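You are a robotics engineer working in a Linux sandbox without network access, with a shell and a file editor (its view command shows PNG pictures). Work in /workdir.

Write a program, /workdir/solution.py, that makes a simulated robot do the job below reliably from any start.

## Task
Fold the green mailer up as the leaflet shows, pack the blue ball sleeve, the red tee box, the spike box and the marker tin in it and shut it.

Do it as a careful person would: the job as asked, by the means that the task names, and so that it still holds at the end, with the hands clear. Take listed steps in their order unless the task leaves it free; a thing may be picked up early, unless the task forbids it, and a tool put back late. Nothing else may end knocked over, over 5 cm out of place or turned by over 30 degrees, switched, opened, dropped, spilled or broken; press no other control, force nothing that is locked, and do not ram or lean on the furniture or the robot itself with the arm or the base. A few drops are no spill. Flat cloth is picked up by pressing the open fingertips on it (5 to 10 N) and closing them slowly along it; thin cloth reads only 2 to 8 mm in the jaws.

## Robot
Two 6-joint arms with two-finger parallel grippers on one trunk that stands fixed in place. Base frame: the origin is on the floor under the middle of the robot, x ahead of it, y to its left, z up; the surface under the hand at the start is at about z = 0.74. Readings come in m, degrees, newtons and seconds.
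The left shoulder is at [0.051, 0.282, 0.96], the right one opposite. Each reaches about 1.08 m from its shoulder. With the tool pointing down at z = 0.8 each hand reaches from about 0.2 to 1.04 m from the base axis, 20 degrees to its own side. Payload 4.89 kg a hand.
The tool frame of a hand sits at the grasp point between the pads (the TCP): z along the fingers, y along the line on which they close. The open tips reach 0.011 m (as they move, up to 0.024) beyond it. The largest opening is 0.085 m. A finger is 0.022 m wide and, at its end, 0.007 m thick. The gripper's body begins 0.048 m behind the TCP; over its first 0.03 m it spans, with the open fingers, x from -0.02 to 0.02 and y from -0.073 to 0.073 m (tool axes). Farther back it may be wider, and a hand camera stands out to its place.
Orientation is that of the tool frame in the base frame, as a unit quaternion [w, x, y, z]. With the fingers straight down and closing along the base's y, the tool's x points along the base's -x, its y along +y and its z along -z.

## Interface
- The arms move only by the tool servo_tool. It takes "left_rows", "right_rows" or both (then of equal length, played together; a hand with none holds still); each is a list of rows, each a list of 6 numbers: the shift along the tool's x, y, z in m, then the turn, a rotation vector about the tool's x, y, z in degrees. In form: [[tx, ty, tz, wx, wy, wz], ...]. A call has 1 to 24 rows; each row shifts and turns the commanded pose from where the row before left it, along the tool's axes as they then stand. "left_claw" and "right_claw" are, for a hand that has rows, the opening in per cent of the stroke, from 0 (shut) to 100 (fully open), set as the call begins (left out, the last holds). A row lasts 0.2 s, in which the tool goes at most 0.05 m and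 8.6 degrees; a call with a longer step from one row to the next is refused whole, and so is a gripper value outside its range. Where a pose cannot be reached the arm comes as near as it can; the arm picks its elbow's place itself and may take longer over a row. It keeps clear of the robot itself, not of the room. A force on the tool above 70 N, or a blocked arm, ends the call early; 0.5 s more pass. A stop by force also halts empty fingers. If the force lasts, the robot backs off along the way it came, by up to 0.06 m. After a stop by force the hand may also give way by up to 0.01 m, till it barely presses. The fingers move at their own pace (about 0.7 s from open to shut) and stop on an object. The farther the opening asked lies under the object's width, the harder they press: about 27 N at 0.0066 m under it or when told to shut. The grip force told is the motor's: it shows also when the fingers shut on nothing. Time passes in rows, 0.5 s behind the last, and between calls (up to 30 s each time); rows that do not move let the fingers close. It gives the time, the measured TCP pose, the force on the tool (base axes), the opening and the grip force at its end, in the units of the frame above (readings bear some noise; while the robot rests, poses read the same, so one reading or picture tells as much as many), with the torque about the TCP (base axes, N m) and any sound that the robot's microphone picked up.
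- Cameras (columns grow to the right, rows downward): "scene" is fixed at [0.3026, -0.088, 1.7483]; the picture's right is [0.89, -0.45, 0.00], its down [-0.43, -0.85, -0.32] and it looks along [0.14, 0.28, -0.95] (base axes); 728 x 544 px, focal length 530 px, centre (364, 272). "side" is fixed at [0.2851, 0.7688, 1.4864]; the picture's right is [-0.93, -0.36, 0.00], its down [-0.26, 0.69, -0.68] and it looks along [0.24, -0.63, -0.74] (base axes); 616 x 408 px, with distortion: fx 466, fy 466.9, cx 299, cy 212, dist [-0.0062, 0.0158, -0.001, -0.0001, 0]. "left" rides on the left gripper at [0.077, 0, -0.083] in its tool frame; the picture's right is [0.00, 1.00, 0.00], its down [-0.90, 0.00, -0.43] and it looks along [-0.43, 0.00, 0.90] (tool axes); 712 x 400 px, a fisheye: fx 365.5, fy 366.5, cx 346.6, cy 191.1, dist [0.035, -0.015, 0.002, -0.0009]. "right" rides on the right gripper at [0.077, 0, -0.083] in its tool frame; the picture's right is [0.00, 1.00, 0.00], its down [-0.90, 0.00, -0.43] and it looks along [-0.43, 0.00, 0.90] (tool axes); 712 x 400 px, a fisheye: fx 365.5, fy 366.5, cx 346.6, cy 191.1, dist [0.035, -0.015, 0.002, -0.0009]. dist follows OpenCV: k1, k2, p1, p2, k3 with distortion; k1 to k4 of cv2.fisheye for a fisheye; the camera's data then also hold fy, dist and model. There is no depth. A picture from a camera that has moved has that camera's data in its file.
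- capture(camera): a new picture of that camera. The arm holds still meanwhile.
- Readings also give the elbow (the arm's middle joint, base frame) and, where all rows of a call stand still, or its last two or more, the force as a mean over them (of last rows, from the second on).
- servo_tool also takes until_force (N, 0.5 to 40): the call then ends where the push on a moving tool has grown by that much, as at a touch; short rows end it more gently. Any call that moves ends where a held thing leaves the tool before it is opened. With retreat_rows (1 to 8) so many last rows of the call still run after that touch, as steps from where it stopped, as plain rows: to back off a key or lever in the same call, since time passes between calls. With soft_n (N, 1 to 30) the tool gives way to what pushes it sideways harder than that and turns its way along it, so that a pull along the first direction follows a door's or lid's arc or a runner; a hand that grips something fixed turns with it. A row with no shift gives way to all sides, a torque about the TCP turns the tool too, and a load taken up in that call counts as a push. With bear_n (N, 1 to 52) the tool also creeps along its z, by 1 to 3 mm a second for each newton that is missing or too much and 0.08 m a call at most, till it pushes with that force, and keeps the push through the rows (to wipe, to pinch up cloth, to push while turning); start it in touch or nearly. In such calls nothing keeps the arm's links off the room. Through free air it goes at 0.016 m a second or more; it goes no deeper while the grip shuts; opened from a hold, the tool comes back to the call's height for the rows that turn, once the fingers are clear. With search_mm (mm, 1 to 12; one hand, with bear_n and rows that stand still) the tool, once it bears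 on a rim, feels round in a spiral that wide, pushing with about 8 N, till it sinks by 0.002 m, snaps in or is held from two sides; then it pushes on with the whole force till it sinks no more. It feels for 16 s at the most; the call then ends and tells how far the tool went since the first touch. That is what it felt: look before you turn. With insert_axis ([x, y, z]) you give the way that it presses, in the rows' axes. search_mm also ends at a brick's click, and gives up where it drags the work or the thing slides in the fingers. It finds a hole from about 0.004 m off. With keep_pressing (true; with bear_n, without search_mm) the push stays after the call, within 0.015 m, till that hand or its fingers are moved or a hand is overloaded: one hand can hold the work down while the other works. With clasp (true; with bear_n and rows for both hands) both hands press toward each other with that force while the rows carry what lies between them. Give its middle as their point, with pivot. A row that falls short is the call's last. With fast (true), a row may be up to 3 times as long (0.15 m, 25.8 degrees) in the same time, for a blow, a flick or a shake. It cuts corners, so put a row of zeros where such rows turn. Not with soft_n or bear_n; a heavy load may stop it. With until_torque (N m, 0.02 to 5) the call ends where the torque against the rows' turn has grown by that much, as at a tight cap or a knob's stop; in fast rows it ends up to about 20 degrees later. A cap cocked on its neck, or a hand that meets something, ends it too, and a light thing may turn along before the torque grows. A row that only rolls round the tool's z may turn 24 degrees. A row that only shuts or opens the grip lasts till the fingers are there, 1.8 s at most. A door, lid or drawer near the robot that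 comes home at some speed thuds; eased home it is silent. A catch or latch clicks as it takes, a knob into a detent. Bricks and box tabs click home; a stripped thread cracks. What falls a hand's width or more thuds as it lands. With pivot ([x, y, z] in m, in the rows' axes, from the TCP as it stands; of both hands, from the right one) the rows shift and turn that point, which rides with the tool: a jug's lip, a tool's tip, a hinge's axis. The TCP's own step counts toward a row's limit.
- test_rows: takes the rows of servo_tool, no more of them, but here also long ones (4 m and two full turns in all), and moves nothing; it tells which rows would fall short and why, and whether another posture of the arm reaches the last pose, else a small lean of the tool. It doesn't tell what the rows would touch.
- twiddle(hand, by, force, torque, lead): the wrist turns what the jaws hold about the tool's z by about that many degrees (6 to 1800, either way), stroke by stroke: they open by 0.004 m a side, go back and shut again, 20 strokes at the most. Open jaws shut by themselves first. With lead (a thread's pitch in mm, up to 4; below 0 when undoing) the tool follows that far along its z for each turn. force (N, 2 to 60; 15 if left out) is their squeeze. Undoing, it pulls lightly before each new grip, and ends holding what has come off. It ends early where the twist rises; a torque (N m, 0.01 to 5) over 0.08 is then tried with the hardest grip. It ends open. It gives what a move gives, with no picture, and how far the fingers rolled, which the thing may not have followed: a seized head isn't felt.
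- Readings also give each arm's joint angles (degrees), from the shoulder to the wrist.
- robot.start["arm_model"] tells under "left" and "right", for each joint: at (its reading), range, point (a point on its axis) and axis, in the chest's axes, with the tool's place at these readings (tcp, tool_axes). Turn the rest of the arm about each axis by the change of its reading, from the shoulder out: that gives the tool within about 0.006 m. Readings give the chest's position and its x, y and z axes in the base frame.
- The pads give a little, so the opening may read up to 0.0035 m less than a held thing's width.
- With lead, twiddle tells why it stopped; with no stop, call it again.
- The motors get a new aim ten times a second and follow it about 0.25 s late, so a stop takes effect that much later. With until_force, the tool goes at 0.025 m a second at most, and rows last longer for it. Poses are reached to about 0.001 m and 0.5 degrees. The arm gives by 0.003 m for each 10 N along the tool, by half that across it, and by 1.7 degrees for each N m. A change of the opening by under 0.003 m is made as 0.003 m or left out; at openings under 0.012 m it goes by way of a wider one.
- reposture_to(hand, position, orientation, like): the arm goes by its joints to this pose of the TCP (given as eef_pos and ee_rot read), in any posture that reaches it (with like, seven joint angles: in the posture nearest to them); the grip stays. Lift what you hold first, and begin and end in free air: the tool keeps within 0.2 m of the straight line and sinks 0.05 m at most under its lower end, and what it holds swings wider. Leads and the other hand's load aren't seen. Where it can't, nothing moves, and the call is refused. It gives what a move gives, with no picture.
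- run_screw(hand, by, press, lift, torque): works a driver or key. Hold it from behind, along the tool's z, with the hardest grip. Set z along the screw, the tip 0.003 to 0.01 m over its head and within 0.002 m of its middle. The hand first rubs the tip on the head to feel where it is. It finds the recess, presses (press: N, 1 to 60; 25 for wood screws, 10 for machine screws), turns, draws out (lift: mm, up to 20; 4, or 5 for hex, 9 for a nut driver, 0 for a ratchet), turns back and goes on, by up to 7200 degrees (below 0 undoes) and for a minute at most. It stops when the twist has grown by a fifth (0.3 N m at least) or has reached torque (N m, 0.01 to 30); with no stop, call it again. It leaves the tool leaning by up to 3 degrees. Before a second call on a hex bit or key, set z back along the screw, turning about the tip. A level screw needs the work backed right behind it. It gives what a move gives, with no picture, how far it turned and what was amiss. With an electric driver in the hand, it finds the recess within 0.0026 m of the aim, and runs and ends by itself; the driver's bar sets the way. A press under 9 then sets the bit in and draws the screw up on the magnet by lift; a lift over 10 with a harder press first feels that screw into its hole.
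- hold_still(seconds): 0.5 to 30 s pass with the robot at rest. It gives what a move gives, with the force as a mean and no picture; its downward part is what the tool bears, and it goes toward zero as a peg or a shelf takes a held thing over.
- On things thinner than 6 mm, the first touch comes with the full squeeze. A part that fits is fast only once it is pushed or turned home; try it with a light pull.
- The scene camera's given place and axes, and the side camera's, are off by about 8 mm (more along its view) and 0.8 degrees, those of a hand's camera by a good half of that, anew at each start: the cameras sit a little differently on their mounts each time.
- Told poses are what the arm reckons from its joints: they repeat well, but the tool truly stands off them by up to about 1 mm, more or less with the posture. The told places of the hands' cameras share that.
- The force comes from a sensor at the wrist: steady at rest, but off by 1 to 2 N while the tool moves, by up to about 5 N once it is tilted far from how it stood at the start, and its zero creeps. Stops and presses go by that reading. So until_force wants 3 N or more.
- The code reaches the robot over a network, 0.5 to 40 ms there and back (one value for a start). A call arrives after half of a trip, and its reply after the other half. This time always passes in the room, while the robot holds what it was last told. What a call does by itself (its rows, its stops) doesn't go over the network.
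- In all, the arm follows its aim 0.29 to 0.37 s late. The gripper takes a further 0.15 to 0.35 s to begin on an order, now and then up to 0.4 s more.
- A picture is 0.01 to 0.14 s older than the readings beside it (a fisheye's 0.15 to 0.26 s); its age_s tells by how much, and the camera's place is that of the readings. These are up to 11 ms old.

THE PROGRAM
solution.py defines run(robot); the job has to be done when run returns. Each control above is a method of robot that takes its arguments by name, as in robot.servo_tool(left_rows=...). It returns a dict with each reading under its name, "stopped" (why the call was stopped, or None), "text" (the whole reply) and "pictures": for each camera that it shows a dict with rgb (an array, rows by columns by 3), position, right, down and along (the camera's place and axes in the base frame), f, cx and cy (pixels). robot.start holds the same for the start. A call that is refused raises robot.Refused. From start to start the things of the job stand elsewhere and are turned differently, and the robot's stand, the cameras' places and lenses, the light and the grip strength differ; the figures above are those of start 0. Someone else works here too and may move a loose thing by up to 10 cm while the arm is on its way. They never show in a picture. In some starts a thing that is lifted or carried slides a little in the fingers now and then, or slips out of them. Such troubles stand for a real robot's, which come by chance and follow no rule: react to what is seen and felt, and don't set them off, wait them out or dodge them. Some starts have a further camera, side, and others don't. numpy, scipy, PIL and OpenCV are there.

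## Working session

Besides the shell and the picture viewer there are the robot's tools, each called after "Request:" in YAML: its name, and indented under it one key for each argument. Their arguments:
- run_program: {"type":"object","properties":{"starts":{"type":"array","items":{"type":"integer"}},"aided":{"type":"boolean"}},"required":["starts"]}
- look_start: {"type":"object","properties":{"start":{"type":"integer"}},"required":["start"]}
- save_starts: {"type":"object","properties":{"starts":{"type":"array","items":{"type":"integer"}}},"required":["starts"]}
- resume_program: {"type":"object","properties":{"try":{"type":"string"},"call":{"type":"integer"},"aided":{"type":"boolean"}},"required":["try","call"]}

Start 0 reads:
t: 0.0
left_eef_pos: [0.5948, 0.252, 1.0747]
left_ee_rot: [0.001, -0.001, 1.0, -0.001]
left_contact_force: [0.0, 0.0, 0.0]
left_ft_torque: [0.0, 0.0, 0.0]
left_gripper_width: 0.0853
left_finger_force: 0.0
left_joint angles: [3.6, 7.8, 0.0, 91.7, 99.5, 89.9, 3.7]
left_elbow: [0.117, 0.4091, 1.3811]
right_eef_pos: [0.5393, -0.1528, 0.9794]
right_ee_rot: [0.0, 0.001, 1.0, 0.0]
right_contact_force: [0.0, 0.0, 0.0]
right_ft_torque: [0.0, 0.0, 0.0]
right_gripper_width: 0.0853
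right_finger_force: 0.1
right_joint angles: [15.0, 9.9, 0.0, 103.7, 113.6, 90.0, 15.1]
right_elbow: [0.1291, -0.394, 1.379]
chest position: [0.0001, 0.0001, 0.96]
chest axes: [[1.0, 0.0, 0.0], [0.0, 1.0, 0.0], [0.0, 0.0, 1.0]]
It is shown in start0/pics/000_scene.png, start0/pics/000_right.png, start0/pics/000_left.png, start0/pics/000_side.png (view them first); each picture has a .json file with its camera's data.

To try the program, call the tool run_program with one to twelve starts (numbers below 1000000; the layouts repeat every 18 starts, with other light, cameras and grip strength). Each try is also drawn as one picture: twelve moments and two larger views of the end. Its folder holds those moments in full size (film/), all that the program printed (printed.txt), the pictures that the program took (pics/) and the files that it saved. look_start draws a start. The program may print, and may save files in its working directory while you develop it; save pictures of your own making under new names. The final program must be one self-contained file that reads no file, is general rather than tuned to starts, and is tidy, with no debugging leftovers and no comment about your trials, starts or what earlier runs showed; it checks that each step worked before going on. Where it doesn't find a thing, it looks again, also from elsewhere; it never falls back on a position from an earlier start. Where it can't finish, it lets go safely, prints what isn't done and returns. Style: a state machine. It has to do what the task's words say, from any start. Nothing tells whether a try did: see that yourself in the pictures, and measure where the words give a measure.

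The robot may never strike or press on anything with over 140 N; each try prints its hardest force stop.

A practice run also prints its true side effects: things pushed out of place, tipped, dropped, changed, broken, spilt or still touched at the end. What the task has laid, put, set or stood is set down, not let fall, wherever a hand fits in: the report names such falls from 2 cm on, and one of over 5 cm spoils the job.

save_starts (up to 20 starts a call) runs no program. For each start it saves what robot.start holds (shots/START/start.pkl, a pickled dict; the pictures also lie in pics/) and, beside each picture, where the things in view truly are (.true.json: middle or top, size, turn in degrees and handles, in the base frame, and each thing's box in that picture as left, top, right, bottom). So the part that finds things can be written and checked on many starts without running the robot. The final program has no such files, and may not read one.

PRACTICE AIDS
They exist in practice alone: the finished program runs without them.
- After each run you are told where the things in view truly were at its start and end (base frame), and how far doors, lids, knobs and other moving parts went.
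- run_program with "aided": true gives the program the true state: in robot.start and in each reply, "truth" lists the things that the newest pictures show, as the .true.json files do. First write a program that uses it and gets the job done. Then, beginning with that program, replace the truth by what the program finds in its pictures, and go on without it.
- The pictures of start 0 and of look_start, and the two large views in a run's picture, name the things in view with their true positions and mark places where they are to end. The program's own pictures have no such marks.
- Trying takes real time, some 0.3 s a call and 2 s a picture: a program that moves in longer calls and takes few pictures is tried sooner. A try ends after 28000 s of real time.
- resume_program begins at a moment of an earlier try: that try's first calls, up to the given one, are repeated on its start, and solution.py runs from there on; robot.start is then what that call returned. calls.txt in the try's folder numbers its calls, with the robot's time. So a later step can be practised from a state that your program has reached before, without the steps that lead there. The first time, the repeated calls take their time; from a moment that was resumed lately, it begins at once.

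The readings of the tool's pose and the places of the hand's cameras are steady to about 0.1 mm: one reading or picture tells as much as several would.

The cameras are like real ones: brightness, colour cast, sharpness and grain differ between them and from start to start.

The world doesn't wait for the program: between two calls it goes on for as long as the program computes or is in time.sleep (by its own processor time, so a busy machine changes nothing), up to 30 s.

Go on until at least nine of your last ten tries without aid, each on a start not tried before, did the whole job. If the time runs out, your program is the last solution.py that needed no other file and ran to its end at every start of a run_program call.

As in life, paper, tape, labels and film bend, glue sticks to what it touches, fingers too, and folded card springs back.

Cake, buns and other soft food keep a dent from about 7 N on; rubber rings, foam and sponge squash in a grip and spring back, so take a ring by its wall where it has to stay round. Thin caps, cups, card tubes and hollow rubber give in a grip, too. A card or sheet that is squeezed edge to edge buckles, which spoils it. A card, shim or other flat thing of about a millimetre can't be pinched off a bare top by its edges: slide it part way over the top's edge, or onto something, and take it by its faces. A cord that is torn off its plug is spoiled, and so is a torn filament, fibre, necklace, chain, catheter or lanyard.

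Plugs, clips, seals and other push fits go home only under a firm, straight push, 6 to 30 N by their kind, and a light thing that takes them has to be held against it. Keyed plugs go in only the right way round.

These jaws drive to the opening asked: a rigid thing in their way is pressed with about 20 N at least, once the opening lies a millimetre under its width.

```bash
cd /workdir; ls -laR . | head -50; cat start0/pics/*.json; nproc; free -g; python3 -V
```

```text
.:
total 16
drwxr-xr-x  4 agent agent 4096 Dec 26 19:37 .
drwxr-xr-x 22 root  root  4096 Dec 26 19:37 ..
drwxr-xr-x  2 agent agent 4096 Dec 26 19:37 pics
drwxr-xr-x  3 agent agent 4096 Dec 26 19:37 start0

./pics:
total 8
drwxr-xr-x 2 agent agent 4096 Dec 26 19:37 .
drwxr-xr-x 4 agent agent 4096 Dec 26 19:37 ..

./start0:
total 12
drwxr-xr-x 3 agent agent 4096 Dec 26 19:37 .
drwxr-xr-x 4 agent agent 4096 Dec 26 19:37 ..
drwxr-xr-x 2 agent agent 4096 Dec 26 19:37 pics

./start0/pics:
total 1752
drwxr-xr-x 2 agent agent   4096 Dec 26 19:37 .
drwxr-xr-x 3 agent agent   4096 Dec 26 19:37 ..
-rw-r--r-- 1 agent agent    270 Jan  1  1970 000_left.json
-rw-r--r-- 1 agent agent 374318 Jan  1  1970 000_left.png
-rw-r--r-- 1 agent agent    272 Jan  1  1970 000_right.json
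-rw-r--r-- 1 agent agent 354139 Jan  1  1970 000_right.png
-rw-r--r-- 1 agent agent    196 Jan  1  1970 000_scene.json
-rw-r--r-- 1 agent agent 630772 Jan  1  1970 000_scene.png
-rw-r--r-- 1 agent agent    278 Jan  1  1970 000_side.json
-rw-r--r-- 1 agent agent 404325 Jan  1  1970 000_side.png
{"position": [0.5173, 0.251, 1.1578], "right": [-0.0009, 1.0, -0.0018], "down": [0.9021, 0.0016, 0.4315], "along": [0.4315, -0.0012, -0.9021], "f": 365.5, "cx": 346.6, "cy": 191.1, "fy": 366.5, "dist": [0.035, -0.015, 0.002, -0.0009], "model": "fisheye", "age_s": 0.215}{"position": [0.4618, -0.1539, 1.0616], "right": [0.0012, 1.0, -0.0011], "down": [0.9026, -0.0006, 0.4305], "along": [0.4305, -0.0016, -0.9026], "f": 365.5, "cx": 346.6, "cy": 191.1, "fy": 366.5, "dist": [0.035, -0.015, 0.002, -0.0009], "model": "fisheye", "age_s": 0.219}{"position": [0.3026, -0.088, 1.7483], "right": [0.8932, -0.4497, 0.0], "down": [-0.4268, -0.8476, -0.3153], "along": [0.1418, 0.2816, -0.949], "f": 529.6, "cx": 364.0, "cy": 272.0, "age_s": 0.05}{"position": [0.2851, 0.7688, 1.4864], "right": [-0.9338, -0.3577, 0.0], "down": [-0.2631, 0.6868, -0.6775], "along": [0.2424, -0.6327, -0.7355], "f": 466.0, "cx": 299.0, "cy": 212.0, "fy": 466.9, "dist": [-0.0062, 0.0158, -0.001, -0.0001, 0], "model": "radial", "age_s": 0.025}2
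               total        used        free      shared  buff/cache   available
Mem:               3           0           3           0           0           3
Swap:              0           0           0
Python 3.13.15
```

View /workdir/start0/pics/000_scene.png

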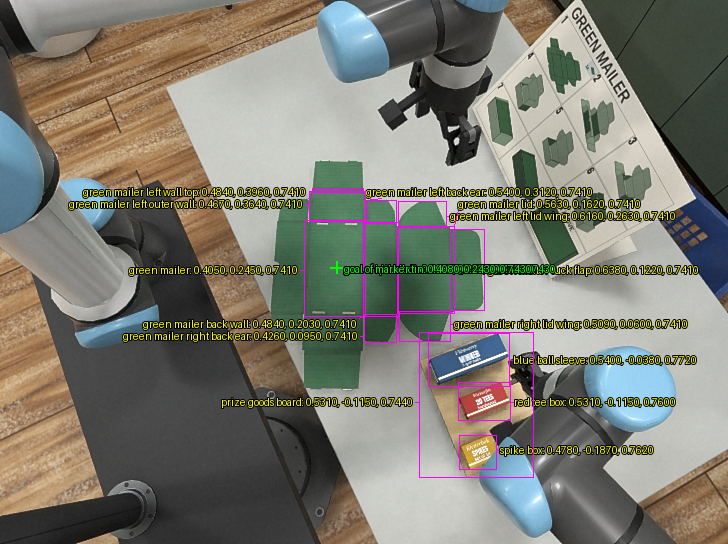

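View /workdir/start0/pics/000_right.png

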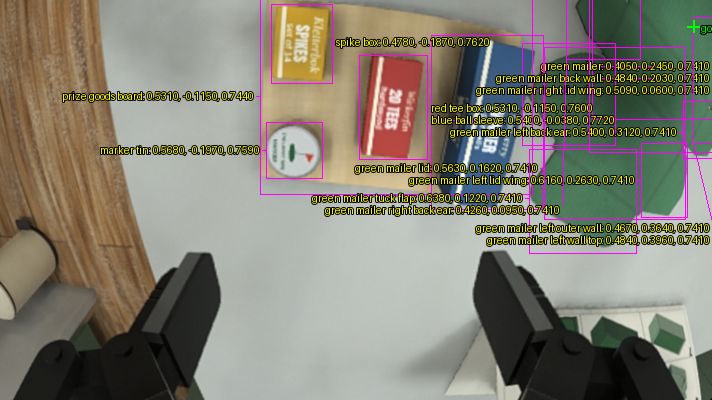

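View /workdir/start0/pics/000_left.png

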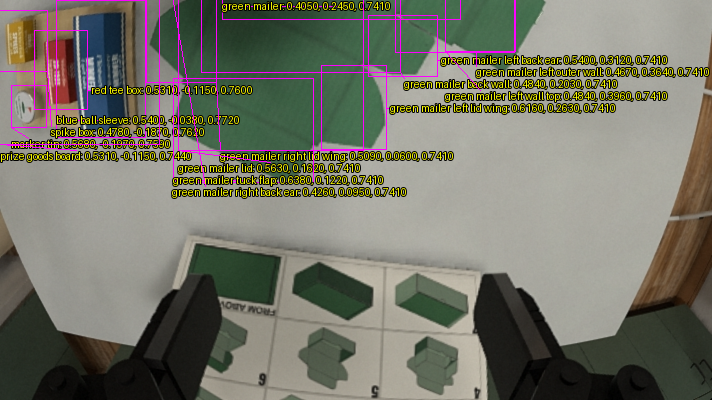

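View /workdir/start0/pics/000_side.png

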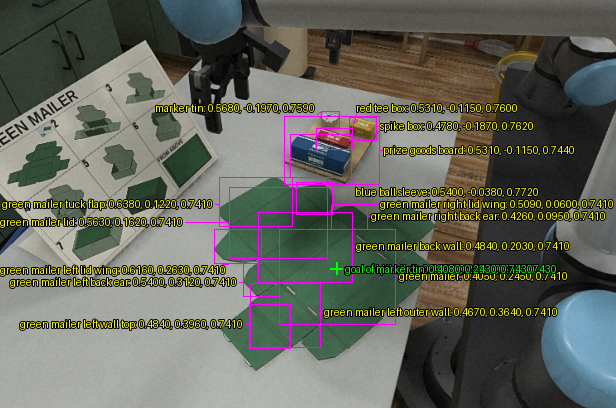

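Request:
save_starts:
  starts: [0,1,2,3,4,5,6,7,8,9,10,11,12,13,14,15,16,17]

```text
shots/0: start.pkl, pics/000_scene.true.json, pics/000_right.true.json, pics/000_left.true.json, pics/000_side.true.json
shots/1: start.pkl, pics/000_scene.true.json, pics/000_right.true.json, pics/000_left.true.json, pics/000_side.true.json
shots/2: start.pkl, pics/000_scene.true.json, pics/000_right.true.json, pics/000_left.true.json, pics/000_side.true.json
shots/3: start.pkl, pics/000_scene.true.json, pics/000_right.true.json, pics/000_left.true.json, pics/000_side.true.json
shots/4: start.pkl, pics/000_scene.true.json, pics/000_right.true.json, pics/000_left.true.json, pics/000_side.true.json
shots/5: start.pkl, pics/000_scene.true.json, pics/000_right.true.json, pics/000_left.true.json, pics/000_side.true.json
shots/6: start.pkl, pics/000_scene.true.json, pics/000_right.true.json, pics/000_left.true.json, pics/000_side.true.json
shots/7: start.pkl, pics/000_scene.true.json, pics/000_right.true.json, pics/000_left.true.json, pics/000_side.true.json
shots/8: start.pkl, pics/000_scene.true.json, pics/000_right.true.json, pics/000_left.true.json, pics/000_side.true.json
shots/9: start.pkl, pics/000_scene.true.json, pics/000_right.true.json, pics/000_left.true.json, pics/000_side.true.json
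shots/10: start.pkl, pics/000_scene.true.json, pics/000_right.true.json, pics/000_left.true.json, pics/000_side.true.json
shots/11: start.pkl, pics/000_scene.true.json, pics/000_right.true.json, pics/000_left.true.json, pics/000_side.true.json
shots/12: start.pkl, pics/000_scene.true.json, pics/000_right.true.json, pics/000_left.true.json, pics/000_side.true.json
shots/13: start.pkl, pics/000_scene.true.json, pics/000_right.true.json, pics/000_left.true.json, pics/000_side.true.json
shots/14: start.pkl, pics/000_scene.true.json, pics/000_right.true.json, pics/000_left.true.json, pics/000_side.true.json
shots/15: start.pkl, pics/000_scene.true.json, pics/000_right.true.json, pics/000_left.true.json, pics/000_side.true.json
shots/16: start.pkl, pics/000_scene.true.json, pics/000_right.true.json, pics/000_left.true.json, pics/000_side.true.json
shots/17: start.pkl, pics/000_scene.true.json, pics/000_right.true.json, pics/000_left.true.json, pics/000_side.true.json
```

```bash
cd /workdir; ls -la shots/0 shots/0/pics; cat shots/0/pics/000_scene.true.json; echo; python3 -c "
import pickle
d=pickle.load(open('shots/0/start.pkl','rb'))
for k,v in d.items():
    if k=='pictures':
        for c,p in v.items(): print(c,{a:(b if a!='rgb' else b.shape) for a,b in p.items()})
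    else: print(k,repr(v))
"; pip list 2>/dev/null
```

```text
shots/0:
total 3584
drwxr-xr-x  3 agent agent    4096 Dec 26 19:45 .
drwxr-xr-x 20 agent agent    4096 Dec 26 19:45 ..
drwxr-xr-x  2 agent agent    4096 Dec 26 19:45 pics
-rw-r--r--  1 agent agent 3656247 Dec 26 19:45 start.pkl

shots/0/pics:
total 1720
drwxr-xr-x 2 agent agent   4096 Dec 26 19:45 .
drwxr-xr-x 3 agent agent   4096 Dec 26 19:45 ..
-rw-r--r-- 1 agent agent    270 Jan  1  1970 000_left.json
-rw-r--r-- 1 agent agent 356971 Jan  1  1970 000_left.png
-rw-r--r-- 1 agent agent   3273 Jan  1  1970 000_left.true.json
-rw-r--r-- 1 agent agent    272 Jan  1  1970 000_right.json
-rw-r--r-- 1 agent agent 333730 Jan  1  1970 000_right.png
-rw-r--r-- 1 agent agent   3287 Jan  1  1970 000_right.true.json
-rw-r--r-- 1 agent agent    196 Jan  1  1970 000_scene.json
-rw-r--r-- 1 agent agent 624187 Jan  1  1970 000_scene.png
-rw-r--r-- 1 agent agent   3268 Jan  1  1970 000_scene.true.json
-rw-r--r-- 1 agent agent    278 Jan  1  1970 000_side.json
-rw-r--r-- 1 agent agent 396683 Jan  1  1970 000_side.png
-rw-r--r-- 1 agent agent   3297 Jan  1  1970 000_side.true.json
{"time_s": 0.0, "things": [{"name": "green mailer", "centre": [0.405, 0.245, 0.741], "size": [0.201, 0.113, 0.003], "yaw": -118.0, "tilt": 0, "foot_top_z": [0.74, 0.743], "box": [304, 220, 365, 316]}, {"name": "blue ball sleeve", "centre": [0.54, -0.038, 0.772], "size": [0.135, 0.046, 0.046], "yaw": -6.0, "tilt": 0, "foot_top_z": [0.749, 0.795], "box": [428, 333, 509, 386]}, {"name": "green mailer inside", "top": [0.408, 0.243, 0.743], "size": [0.157, 0.086], "yaw": -118.0}, {"name": "red tee box", "centre": [0.531, -0.115, 0.76], "size": [0.082, 0.04, 0.022], "yaw": -6.0, "tilt": 0, "foot_top_z": [0.749, 0.771], "box": [458, 382, 510, 420]}, {"name":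 "spike box", "centre": [0.478, -0.187, 0.762], "size": [0.056, 0.04, 0.026], "yaw": -6.0, "tilt": 0, "foot_top_z": [0.749, 0.775], "box": [459, 435, 496, 469]}, {"name": "marker tin", "centre": [0.568, -0.197, 0.759], "size": [0.048, 0.048, 0.02], "yaw": -6.0, "tilt": 0, "foot_top_z": [0.749, 0.769]}, {"name": "prize goods board", "centre": [0.531, -0.115, 0.744], "size": [0.16, 0.22, 0.009], "yaw": -6.0, "tilt": 0, "foot_top_z": [0.74, 0.749], "box": [419, 332, 533, 477]}, {"name": "green mailer right lid wing", "centre": [0.509, 0.06, 0.741], "handles": [[0.507, 0.033, 0.741]], "moves": "turns", "axis": [-0.89, 0.47, 0.0], "pivot": [0.519, 0.083, 0.741], "now": 0.0, "shut_open": [90.0, 0.0], "box": [399, 311, 450, 341]}, {"name": "green mailer left lid wing", "centre": [0.616, 0.263, 0.741], "handles": [[0.637, 0.28, 0.741]], "moves": "turns", "axis": [0.89, -0.47, 0.0], "pivot": [0.603, 0.242, 0.741], "now": 0.0, "shut_open": [90.0, 0.0], "box": [398, 201, 446, 227]}, {"name": "green mailer left back ear", "centre": [0.54, 0.312, 0.741], "handles": [[0.546, 0.331, 0.741]], "moves": "turns", "axis": [0.89, -0.47, 0.0], "pivot": [0.53, 0.289, 0.741], "now": 0.0, "shut_open": [90.0, 0.0], "box": [366, 200, 396, 223]}, {"name": "green mailer lid", "centre": [0.563, 0.162, 0.741], "moves": "turns", "axis": [-0.47, -0.89, 0.0], "pivot": [0.514, 0.187, 0.741], "now": -0.0, "shut_open": [90.0, 0.0], "box": [397, 226, 454, 313]}, {"name": "green mailer back wall", "centre": [0.484, 0.203, 0.741], "moves": "turns", "axis": [-0.47, -0.89, 0.0], "pivot": [0.455, 0.218, 0.741], "now": -0.0, "shut_open": [90.0, 0.0], "box": [363, 222, 398, 316]}, {"name": "green mailer tuck flap", "centre": [0.638, 0.122, 0.741], "handles": [[0.657, 0.112, 0.741]], "moves": "turns", "axis": [-0.47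, -0.89, 0.0], "pivot": [0.611, 0.136, 0.741], "now": -0.0, "shut_open": [90.0, 0.0], "box": [450, 229, 484, 310]}, {"name": "green mailer right back ear", "centre": [0.426, 0.095, 0.741], "handles": [[0.414, 0.08, 0.741]], "moves": "turns", "axis": [-0.89, 0.47, 0.0], "pivot": [0.44, 0.116, 0.741], "now": 0.0, "shut_open": [90.0, 0.0], "box": [364, 314, 396, 342]}, {"name": "green mailer left outer wall", "centre": [0.467, 0.364, 0.741], "moves": "turns", "axis": [0.89, -0.47, 0.0], "pivot": [0.452, 0.334, 0.741], "now": -0.0, "shut_open": [90.0, 0.0], "box": [309, 191, 365, 221]}, {"name": "green mailer left wall top", "centre": [0.484, 0.396, 0.741], "moves": "turns", "axis": [0.89, -0.47, 0.0], "pivot": [0.483, 0.393, 0.741], "now": 0.0, "shut_open": [90.0, 0.0], "box": [312, 188, 363, 192]}]}
stopped None
text 't: 0.0\nleft_eef_pos: [0.5948, 0.252, 1.0747]\nleft_ee_rot: [0.001, -0.001, 1.0, -0.001]\nleft_contact_force: [0.0, 0.0, 0.0]\nleft_ft_torque: [0.0, 0.0, 0.0]\nleft_gripper_width: 0.0853\nleft_finger_force: 0.0\nleft_joint angles: [3.6, 7.8, 0.0, 91.7, 99.5, 89.9, 3.7]\nleft_elbow: [0.117, 0.4091, 1.3811]\nright_eef_pos: [0.5393, -0.1528, 0.9794]\nright_ee_rot: [0.0, 0.001, 1.0, 0.0]\nright_contact_force: [0.0, 0.0, 0.0]\nright_ft_torque: [0.0, 0.0, 0.0]\nright_gripper_width: 0.0853\nright_finger_force: 0.1\nright_joint angles: [15.0, 9.9, 0.0, 103.7, 113.6, 90.0, 15.1]\nright_elbow: [0.1291, -0.394, 1.379]\nchest position: [0.0001, 0.0001, 0.96]\nchest axes: [[1.0, 0.0, 0.0], [0.0, 1.0, 0.0], [0.0, 0.0, 1.0]]'
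t 0.0
left_eef_pos [0.5948, 0.252, 1.0747]
left_ee_rot [0.001, -0.001, 1.0, -0.001]
left_contact_force [0.0, 0.0, 0.0]
left_ft_torque [0.0, 0.0, 0.0]
left_gripper_width 0.0853
left_finger_force 0.0
left_joint angles [3.6, 7.8, 0.0, 91.7, 99.5, 89.9, 3.7]
left_elbow [0.117, 0.4091, 1.3811]
right_eef_pos [0.5393, -0.1528, 0.9794]
right_ee_rot [0.0, 0.001, 1.0, 0.0]
right_contact_force [0.0, 0.0, 0.0]
right_ft_torque [0.0, 0.0, 0.0]
right_gripper_width 0.0853
right_finger_force 0.1
right_joint angles [15.0, 9.9, 0.0, 103.7, 113.6, 90.0, 15.1]
right_elbow [0.1291, -0.394, 1.379]
chest position [0.0001, 0.0001, 0.96]
chest axes [[1.0, 0.0, 0.0], [0.0, 1.0, 0.0], [0.0, 0.0, 1.0]]
scene {'position': array([ 0.3026, -0.088 ,  1.7483]), 'right': array([ 0.8932, -0.4497,  0.    ]), 'down': array([-0.4268, -0.8476, -0.3153]), 'along': array([ 0.1418,  0.2816, -0.949 ]), 'f': 529.6, 'cx': 364.0, 'cy': 272.0, 'age_s': 0.05, 'rgb': (544, 728, 3)}
right {'position': array([ 0.4618, -0.1539,  1.0616]), 'right': array([ 0.0012,  1.    , -0.0011]), 'down': array([ 9.026e-01, -6.000e-04,  4.305e-01]), 'along': array([ 0.4305, -0.0016, -0.9026]), 'f': 365.5, 'cx': 346.6, 'cy': 191.1, 'fy': 366.5, 'dist': array([ 0.035 , -0.015 ,  0.002 , -0.0009]), 'model': 'fisheye', 'age_s': 0.219, 'rgb': (400, 712, 3)}
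left {'position': array([0.5173, 0.251 , 1.1578]), 'right': array([-9.0e-04,  1.0e+00, -1.8e-03]), 'down': array([0.9021, 0.0016, 0.4315]), 'along': array([ 0.4315, -0.0012, -0.9021]), 'f': 365.5, 'cx': 346.6, 'cy': 191.1, 'fy': 366.5, 'dist': array([ 0.035 , -0.015 ,  0.002 , -0.0009]), 'model': 'fisheye', 'age_s': 0.215, 'rgb': (400, 712, 3)}
side {'position': array([0.2851, 0.7688, 1.4864]), 'right': array([-0.9338, -0.3577,  0.    ]), 'down': array([-0.2631,  0.6868, -0.6775]), 'along': array([ 0.2424, -0.6327, -0.7355]), 'f': 466.0, 'cx': 299.0, 'cy': 212.0, 'fy': 466.9, 'dist': array([-0.0062,  0.0158, -0.001 , -0.0001,  0.    ]), 'model': 'radial', 'age_s': 0.025, 'rgb': (408, 616, 3)}
arm_model {'left': {'at': [3.61, 7.76, 0.0, 91.71, 99.54, 89.93, 3.66], 'range': [[-170.0, 170.0], [-95.0, 112.0], [0.0, 0.0], [2.0, 164.0], [-66.0, 273.0], [-170.0, 170.0], [-175.0, 175.0]], 'point': [[0.06, 0.42, 0.0], [0.0513, 0.2823, 0.0], [0.0513, 0.2823, 0.0], [0.1168, 0.4094, 0.4211], [0.5027, 0.3851, 0.3566], [0.4947, 0.2583, 0.3566], [0.5947, 0.2519, 0.2567]], 'axis': [[0.0, 0.0, -1.0], [0.0629, 0.998, 0.0], [0.0, 0.0, 0.0], [0.0629, 0.998, 0.0], [-0.0629, -0.998, 0.0], [0.998, -0.0629, 0.0012], [-0.0011, 0.0012, 1.0]], 'slides': [False, False, False, False, False, False, False], 'tcp': [0.5948, 0.2518, 0.1147], 'tool_axes': [[-1.0, -0.001, -0.0011], [-0.001, 1.0, -0.0012], [0.0011, -0.0012, -1.0]]}, 'right': {'at': [15.03, 9.9, 0.0, 103.74, 113.61, 90.04, 15.11], 'range': [[-170.0, 170.0], [-95.0, 112.0], [0.0, 0.0], [2.0, 164.0], [-66.0, 273.0], [-170.0, 170.0], [-175.0, 175.0]], 'point': [[0.06, -0.42, 0.0], [0.0242, -0.2867, 0.0], [0.0242, -0.2867, 0.0], [0.1287, -0.3943, 0.4187], [0.4756, -0.3012, 0.2615], [0.4427, -0.1785, 0.2615], [0.5392, -0.1527, 0.1615]], 'axis':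 [[0.0, 0.0, 1.0], [-0.2593, 0.9658, 0.0], [0.0, 0.0, 0.0], [-0.2593, 0.9658, 0.0], [0.2593, -0.9658, 0.0], [-0.9658, -0.2593, 0.0003], [-0.0002, -0.0007, -1.0]], 'slides': [False, False, False, False, False, False, False], 'tcp': [0.5392, -0.1528, 0.0194], 'tool_axes': [[-1.0, 0.0015, 0.0002], [0.0015, 1.0, -0.0007], [-0.0002, -0.0007, -1.0]]}}
```

```bash
cd /workdir; mkdir -p v; python3 -c "
from PIL import Image
import glob
for n,rng in enumerate([range(0,6),range(6,12),range(12,18)]):
    W=Image.new('RGB',(728*3,544*2))
    for i,s in enumerate(rng):
        im=Image.open(f'shots/{s}/pics/000_scene.png').convert('RGB')
        W.paste(im,((i%3)*728,(i//3)*544))
    W.save(f'v/scenes{n}.png')
"
python3 - <<'E'
import json,glob,pickle
for s in range(18):
    T={}
    for f in glob.glob(f'/workdir/shots/{s}/pics/*.true.json'):
        for t in json.load(open(f))['things']: T[t['name']]=t
    d=pickle.load(open(f'/workdir/shots/{s}/start.pkl','rb'))
    print(s,d['chest position'],d['left_eef_pos'],d['right_eef_pos'],list(d['pictures']))
    for n in ['green mailer','green mailer inside','prize goods board','blue ball sleeve','red tee box','spike box','marker tin']:
        t=T.get(n)
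        if t: print('   ',n,t.get('centre',t.get('top')),t['size'],t['yaw'])
    print('   ',[n for n in T if not n.startswith('green mailer')][5:], T.get('green mailer lid',{}).get('centre'))
E
python3 -c "import cv2,scipy,numpy;print(cv2.__version__,scipy.__version__,numpy.__version__)"; python3 -c "import mujoco"; python3 -c "import matplotlib"; which gcc g++ cc
```

```text
0 [0.0001, 0.0001, 0.96] [0.5948, 0.252, 1.0747] [0.5393, -0.1528, 0.9794] ['scene', 'right', 'left', 'side']
    green mailer [0.405, 0.245, 0.741] [0.201, 0.113, 0.003] -118.0
    green mailer inside [0.408, 0.243, 0.743] [0.157, 0.086] -118.0
    prize goods board [0.531, -0.115, 0.744] [0.16, 0.22, 0.009] -6.0
    blue ball sleeve [0.54, -0.038, 0.772] [0.135, 0.046, 0.046] -6.0
    red tee box [0.531, -0.115, 0.76] [0.082, 0.04, 0.022] -6.0
    spike box [0.478, -0.187, 0.762] [0.056, 0.04, 0.026] -6.0
    marker tin [0.568, -0.197, 0.759] [0.048, 0.048, 0.02] -6.0
    [] [0.563, 0.162, 0.741]
1 [-0.0, 0.0, 0.9598] [0.6405, 0.3176, 1.0023] [0.6476, -0.3151, 1.0103] ['scene', 'right', 'left', 'side']
    green mailer [0.414, 0.267, 0.741] [0.201, 0.113, 0.003] -76.0
    green mailer inside [0.418, 0.268, 0.743] [0.157, 0.086] -76.0
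    prize goods board [0.434, -0.168, 0.744] [0.16, 0.22, 0.009] 96.0
    blue ball sleeve [0.357, -0.177, 0.772] [0.135, 0.046, 0.046] 96.0
    red tee box [0.434, -0.168, 0.76] [0.082, 0.04, 0.022] 96.0
    spike box [0.516, -0.205, 0.762] [0.056, 0.04, 0.026] 96.0
    marker tin [0.506, -0.114, 0.759] [0.048, 0.048, 0.02] 96.0
    ['prize goods board'] [0.587, 0.31, 0.741]
2 [0.0001, 0.0001, 0.9599] [0.6926, 0.3324, 0.9988] [0.6889, -0.3467, 0.9934] ['scene', 'right', 'left', 'side']
    green mailer [0.414, 0.206, 0.741] [0.201, 0.113, 0.003] -100.0
    green mailer inside [0.418, 0.205, 0.743] [0.157, 0.086] -100.0
    blue ball sleeve [0.503, -0.124, 0.772] [0.135, 0.046, 0.046] -77.0
    red tee box [0.427, -0.142, 0.76] [0.082, 0.04, 0.022] -77.0
    spike box [0.342, -0.116, 0.762] [0.056, 0.04, 0.026] -77.0
    marker tin [0.363, -0.204, 0.759] [0.048, 0.048, 0.02] -77.0
    [] [0.59, 0.174, 0.741]
3 [-0.0001, 0.0001, 0.9599] [0.6721, 0.3704, 1.0158] [0.5783, -0.1652, 1.0367] ['scene', 'right', 'left', 'side']
    green mailer [0.351, 0.211, 0.741] [0.201, 0.113, 0.003] -108.0
    green mailer inside [0.355, 0.209, 0.743] [0.157, 0.086] -108.0
    prize goods board [0.462, -0.12, 0.744] [0.16, 0.22, 0.009] -82.0
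    blue ball sleeve [0.539, -0.109, 0.772] [0.135, 0.046, 0.046] -82.0
    red tee box [0.462, -0.12, 0.76] [0.082, 0.04, 0.022] -82.0
    spike box [0.38, -0.085, 0.762] [0.056, 0.04, 0.026] -82.0
    marker tin [0.392, -0.176, 0.759] [0.048, 0.048, 0.02] -82.0
    ['mailer leaflet'] [0.52, 0.154, 0.741]
4 [-0.0, -0.0001, 0.9602] [0.5235, 0.2003, 1.0321] [0.5142, -0.2235, 1.013] ['scene', 'right', 'left', 'side']
    green mailer [0.429, 0.252, 0.741] [0.201, 0.113, 0.003] -90.0
    green mailer inside [0.433, 0.252, 0.743] [0.157, 0.086] -90.0
    prize goods board [0.524, -0.119, 0.744] [0.16, 0.22, 0.009] -19.0
    blue ball sleeve [0.549, -0.045, 0.772] [0.135, 0.046, 0.046] -19.0
    red tee box [0.524, -0.119, 0.76] [0.082, 0.04, 0.022] -19.0
    spike box [0.457, -0.178, 0.762] [0.056, 0.04, 0.026] -19.0
    marker tin [0.543, -0.207, 0.759] [0.048, 0.048, 0.02] -19.0
    [] [0.608, 0.253, 0.741]
5 [-0.0, -0.0, 0.96] [0.6666, 0.1471, 0.977] [0.6921, -0.4179, 1.0075] ['scene', 'right', 'left', 'side']
    green mailer [0.448, 0.218, 0.741] [0.201, 0.113, 0.003] -102.0
    green mailer inside [0.452, 0.217, 0.743] [0.157, 0.086] -102.0
    blue ball sleeve [0.356, -0.271, 0.772] [0.135, 0.046, 0.046] 88.0
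    red tee box [0.434, -0.274, 0.76] [0.082, 0.04, 0.022] 88.0
    spike box [0.509, -0.322, 0.762] [0.056, 0.04, 0.026] 88.0
    marker tin [0.512, -0.231, 0.759] [0.048, 0.048, 0.02] 88.0
    [] [0.623, 0.182, 0.741]
6 [-0.0001, 0.0, 0.96] [0.6602, 0.418, 0.9945] [0.6007, -0.2047, 1.0621] ['scene', 'right', 'left', 'side']
    green mailer [0.471, 0.28, 0.741] [0.201, 0.113, 0.003] -88.0
    green mailer inside [0.475, 0.281, 0.743] [0.157, 0.086] -88.0
    prize goods board [0.52, -0.095, 0.744] [0.16, 0.22, 0.009] -59.0
    blue ball sleeve [0.587, -0.055, 0.772] [0.135, 0.046, 0.046] -59.0
    red tee box [0.52, -0.095, 0.76] [0.082, 0.04, 0.022] -59.0
    spike box [0.431, -0.096, 0.762] [0.056, 0.04, 0.026] -59.0
    marker tin [0.478, -0.174, 0.759] [0.048, 0.048, 0.02] -59.0
    [] [0.649, 0.288, 0.741]
7 [-0.0001, -0.0001, 0.96] [0.6766, 0.168, 1.005] [0.6542, -0.2877, 1.0239] ['scene', 'right', 'left', 'side']
    green mailer [0.51, 0.203, 0.741] [0.201, 0.113, 0.003] -98.0
    green mailer inside [0.514, 0.202, 0.743] [0.157, 0.086] -98.0
    prize goods board [0.466, -0.201, 0.744] [0.16, 0.22, 0.009] 2.0
    blue ball sleeve [0.462, -0.123, 0.772] [0.135, 0.046, 0.046] 2.0
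    red tee box [0.466, -0.201, 0.76] [0.082, 0.04, 0.022] 2.0
    spike box [0.424, -0.28, 0.762] [0.056, 0.04, 0.026] 2.0
    marker tin [0.515, -0.276, 0.759] [0.048, 0.048, 0.02] 2.0
    [] [0.686, 0.176, 0.741]
8 [-0.0001, 0.0001, 0.96] [0.5269, 0.3489, 1.0417] [0.5787, -0.2018, 1.0816] ['scene', 'right', 'left', 'side']
    green mailer [0.457, 0.269, 0.741] [0.201, 0.113, 0.003] -91.0
    green mailer inside [0.461, 0.269, 0.743] [0.157, 0.086] -91.0
    prize goods board [0.491, -0.124, 0.744] [0.16, 0.22, 0.009] -97.0
    blue ball sleeve [0.569, -0.134, 0.772] [0.135, 0.046, 0.046] -97.0
    red tee box [0.491, -0.124, 0.76] [0.082, 0.04, 0.022] -97.0
    spike box [0.421, -0.07, 0.762] [0.056, 0.04, 0.026] -97.0
    marker tin [0.409, -0.16, 0.759] [0.048, 0.048, 0.02] -97.0
    [] [0.635, 0.266, 0.741]
9 [0.0001, 0.0003, 0.9599] [0.537, 0.1614, 0.9884] [0.5067, -0.24, 1.0601] ['scene', 'right', 'left', 'side']
    green mailer [0.772, 0.101, 0.741] [0.201, 0.113, 0.003] -166.0
    green mailer inside [0.773, 0.097, 0.743] [0.157, 0.086] -166.0
    prize goods board [0.488, -0.073, 0.744] [0.16, 0.22, 0.009] 36.0
    blue ball sleeve [0.442, -0.01, 0.772] [0.135, 0.046, 0.046] 36.0
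    red tee box [0.488, -0.073, 0.76] [0.082, 0.04, 0.022] 36.0
    spike box [0.498, -0.161, 0.762] [0.056, 0.04, 0.026] 36.0
    marker tin [0.571, -0.107, 0.759] [0.048, 0.048, 0.02] 36.0
    [] None
10 [-0.0001, -0.0, 0.9601] [0.6736, 0.3256, 1.0122] [0.5469, -0.3001, 1.0738] ['scene', 'right', 'left', 'side']
    green mailer [0.714, 0.184, 0.741] [0.201, 0.113, 0.003] -117.0
    green mailer inside [0.717, 0.182, 0.743] [0.157, 0.086] -117.0
    blue ball sleeve [0.801, -0.135, 0.772] [0.135, 0.046, 0.046] -75.0
    red tee box [0.726, -0.155, 0.76] [0.082, 0.04, 0.022] -75.0
    spike box [0.64, -0.131, 0.762] [0.056, 0.04, 0.026] -75.0
    marker tin [0.663, -0.219, 0.759] [0.048, 0.048, 0.02] -75.0
    [] None
11 [-0.0001, -0.0001, 0.9599] [0.5822, 0.2629, 1.0518] [0.5503, -0.2214, 1.0309] ['scene', 'right', 'left', 'side']
    green mailer [0.376, 0.224, 0.741] [0.201, 0.113, 0.003] -86.0
    green mailer inside [0.38, 0.224, 0.743] [0.157, 0.086] -86.0
    prize goods board [0.427, -0.133, 0.744] [0.16, 0.22, 0.009] -83.0
    blue ball sleeve [0.504, -0.124, 0.772] [0.135, 0.046, 0.046] -83.0
    red tee box [0.427, -0.133, 0.76] [0.082, 0.04, 0.022] -83.0
    spike box [0.345, -0.098, 0.762] [0.056, 0.04, 0.026] -83.0
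    marker tin [0.356, -0.188, 0.759] [0.048, 0.048, 0.02] -83.0
    [] [0.554, 0.235, 0.741]
12 [0.0002, 0.0002, 0.96] [0.5547, 0.079, 1.0242] [0.5607, -0.3499, 1.0365] ['scene', 'right', 'left', 'side']
    green mailer [0.408, 0.099, 0.741] [0.201, 0.113, 0.003] -85.0
    green mailer inside [0.412, 0.099, 0.743] [0.157, 0.086] -85.0
    prize goods board [0.452, -0.269, 0.744] [0.16, 0.22, 0.009] 127.0
    blue ball sleeve [0.39, -0.316, 0.772] [0.135, 0.046, 0.046] 127.0
    red tee box [0.452, -0.269, 0.76] [0.082, 0.04, 0.022] 127.0
    spike box [0.541, -0.258, 0.762] [0.056, 0.04, 0.026] 127.0
    marker tin [0.485, -0.185, 0.759] [0.048, 0.048, 0.02] 127.0
    ['mailer leaflet'] [0.586, 0.115, 0.741]
13 [0.0, -0.0002, 0.96] [0.5683, 0.2162, 1.0744] [0.5345, -0.1688, 1.0696] ['scene', 'right', 'left', 'side']
    green mailer [0.419, 0.223, 0.741] [0.201, 0.113, 0.003] -110.0
    green mailer inside [0.423, 0.222, 0.743] [0.157, 0.086] -110.0
    prize goods board [0.38, -0.155, 0.744] [0.16, 0.22, 0.009] -93.0
    blue ball sleeve [0.458, -0.159, 0.772] [0.135, 0.046, 0.046] -93.0
    red tee box [0.38, -0.155, 0.76] [0.082, 0.04, 0.022] -93.0
    spike box [0.306, -0.106, 0.762] [0.056, 0.04, 0.026] -93.0
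    marker tin [0.3, -0.197, 0.759] [0.048, 0.048, 0.02] -93.0
    ['mailer leaflet'] [0.587, 0.163, 0.741]
14 [-0.0001, -0.0, 0.96] [0.6931, 0.3453, 1.0056] [0.6289, -0.2357, 1.0572] ['scene', 'right', 'left', 'side']
    green mailer [0.358, 0.204, 0.741] [0.201, 0.113, 0.003] -77.0
    green mailer inside [0.361, 0.205, 0.743] [0.157, 0.086] -77.0
    prize goods board [0.461, -0.112, 0.744] [0.16, 0.22, 0.009] -62.0
    blue ball sleeve [0.53, -0.075, 0.772] [0.135, 0.046, 0.046] -62.0
    red tee box [0.461, -0.112, 0.76] [0.082, 0.04, 0.022] -62.0
    spike box [0.372, -0.108, 0.762] [0.056, 0.04, 0.026] -62.0
    marker tin [0.415, -0.188, 0.759] [0.048, 0.048, 0.02] -62.0
    ['prize goods board'] [0.531, 0.245, 0.741]
15 [-0.0001, -0.0001, 0.9601] [0.5306, 0.1804, 1.0526] [0.5502, -0.2768, 0.9912] ['scene', 'right', 'left', 'side']
    green mailer [0.433, 0.178, 0.741] [0.201, 0.113, 0.003] -137.0
    green mailer inside [0.435, 0.175, 0.743] [0.157, 0.086] -137.0
    prize goods board [0.408, -0.158, 0.744] [0.16, 0.22, 0.009] -98.0
    blue ball sleeve [0.485, -0.169, 0.772] [0.135, 0.046, 0.046] -98.0
    red tee box [0.408, -0.158, 0.76] [0.082, 0.04, 0.022] -98.0
    spike box [0.338, -0.102, 0.762] [0.056, 0.04, 0.026] -98.0
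    marker tin [0.325, -0.192, 0.759] [0.048, 0.048, 0.02] -98.0
    [] [0.555, 0.048, 0.741]
16 [-0.0, 0.0, 0.96] [0.6182, 0.1367, 0.9941] [0.6184, -0.3442, 1.0711] ['scene', 'right', 'left', 'side']
    green mailer [0.356, 0.177, 0.741] [0.201, 0.113, 0.003] -124.0
    green mailer inside [0.36, 0.174, 0.743] [0.157, 0.086] -124.0
    blue ball sleeve [0.525, -0.217, 0.772] [0.135, 0.046, 0.046] -90.0
    red tee box [0.447, -0.218, 0.76] [0.082, 0.04, 0.022] -90.0
    spike box [0.37, -0.173, 0.762] [0.056, 0.04, 0.026] -90.0
    marker tin [0.371, -0.264, 0.759] [0.048, 0.048, 0.02] -90.0
    [] [0.504, 0.076, 0.741]
17 [-0.0001, 0.0, 0.96] [0.6029, 0.526, 1.0347] [0.5536, -0.0893, 0.9789] ['scene', 'right', 'left', 'side']
    green mailer [0.514, 0.324, 0.741] [0.201, 0.113, 0.003] -105.0
    green mailer inside [0.518, 0.323, 0.743] [0.157, 0.086] -105.0
    prize goods board [0.453, -0.067, 0.744] [0.16, 0.22, 0.009] -111.0
    blue ball sleeve [0.526, -0.095, 0.772] [0.135, 0.046, 0.046] -111.0
    red tee box [0.453, -0.067, 0.76] [0.082, 0.04, 0.022] -111.0
    spike box [0.398, 0.003, 0.762] [0.056, 0.04, 0.026] -111.0
    marker tin [0.365, -0.082, 0.759] [0.048, 0.048, 0.02] -111.0
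    [] None
4.12.0 1.16.1 2.3.5Traceback (most recent call last):
  File "<string>", line 1, in <module>
    import matplotlib
ModuleNotFoundError: No module named 'matplotlib'
which: no gcc in (/usr/local/sbin:/usr/local/bin:/usr/sbin:/usr/bin:/sbin:/bin)
which: no g++ in (/usr/local/sbin:/usr/local/bin:/usr/sbin:/usr/bin:/sbin:/bin)
which: no cc in (/usr/local/sbin:/usr/local/bin:/usr/sbin:/usr/bin:/sbin:/bin)
```

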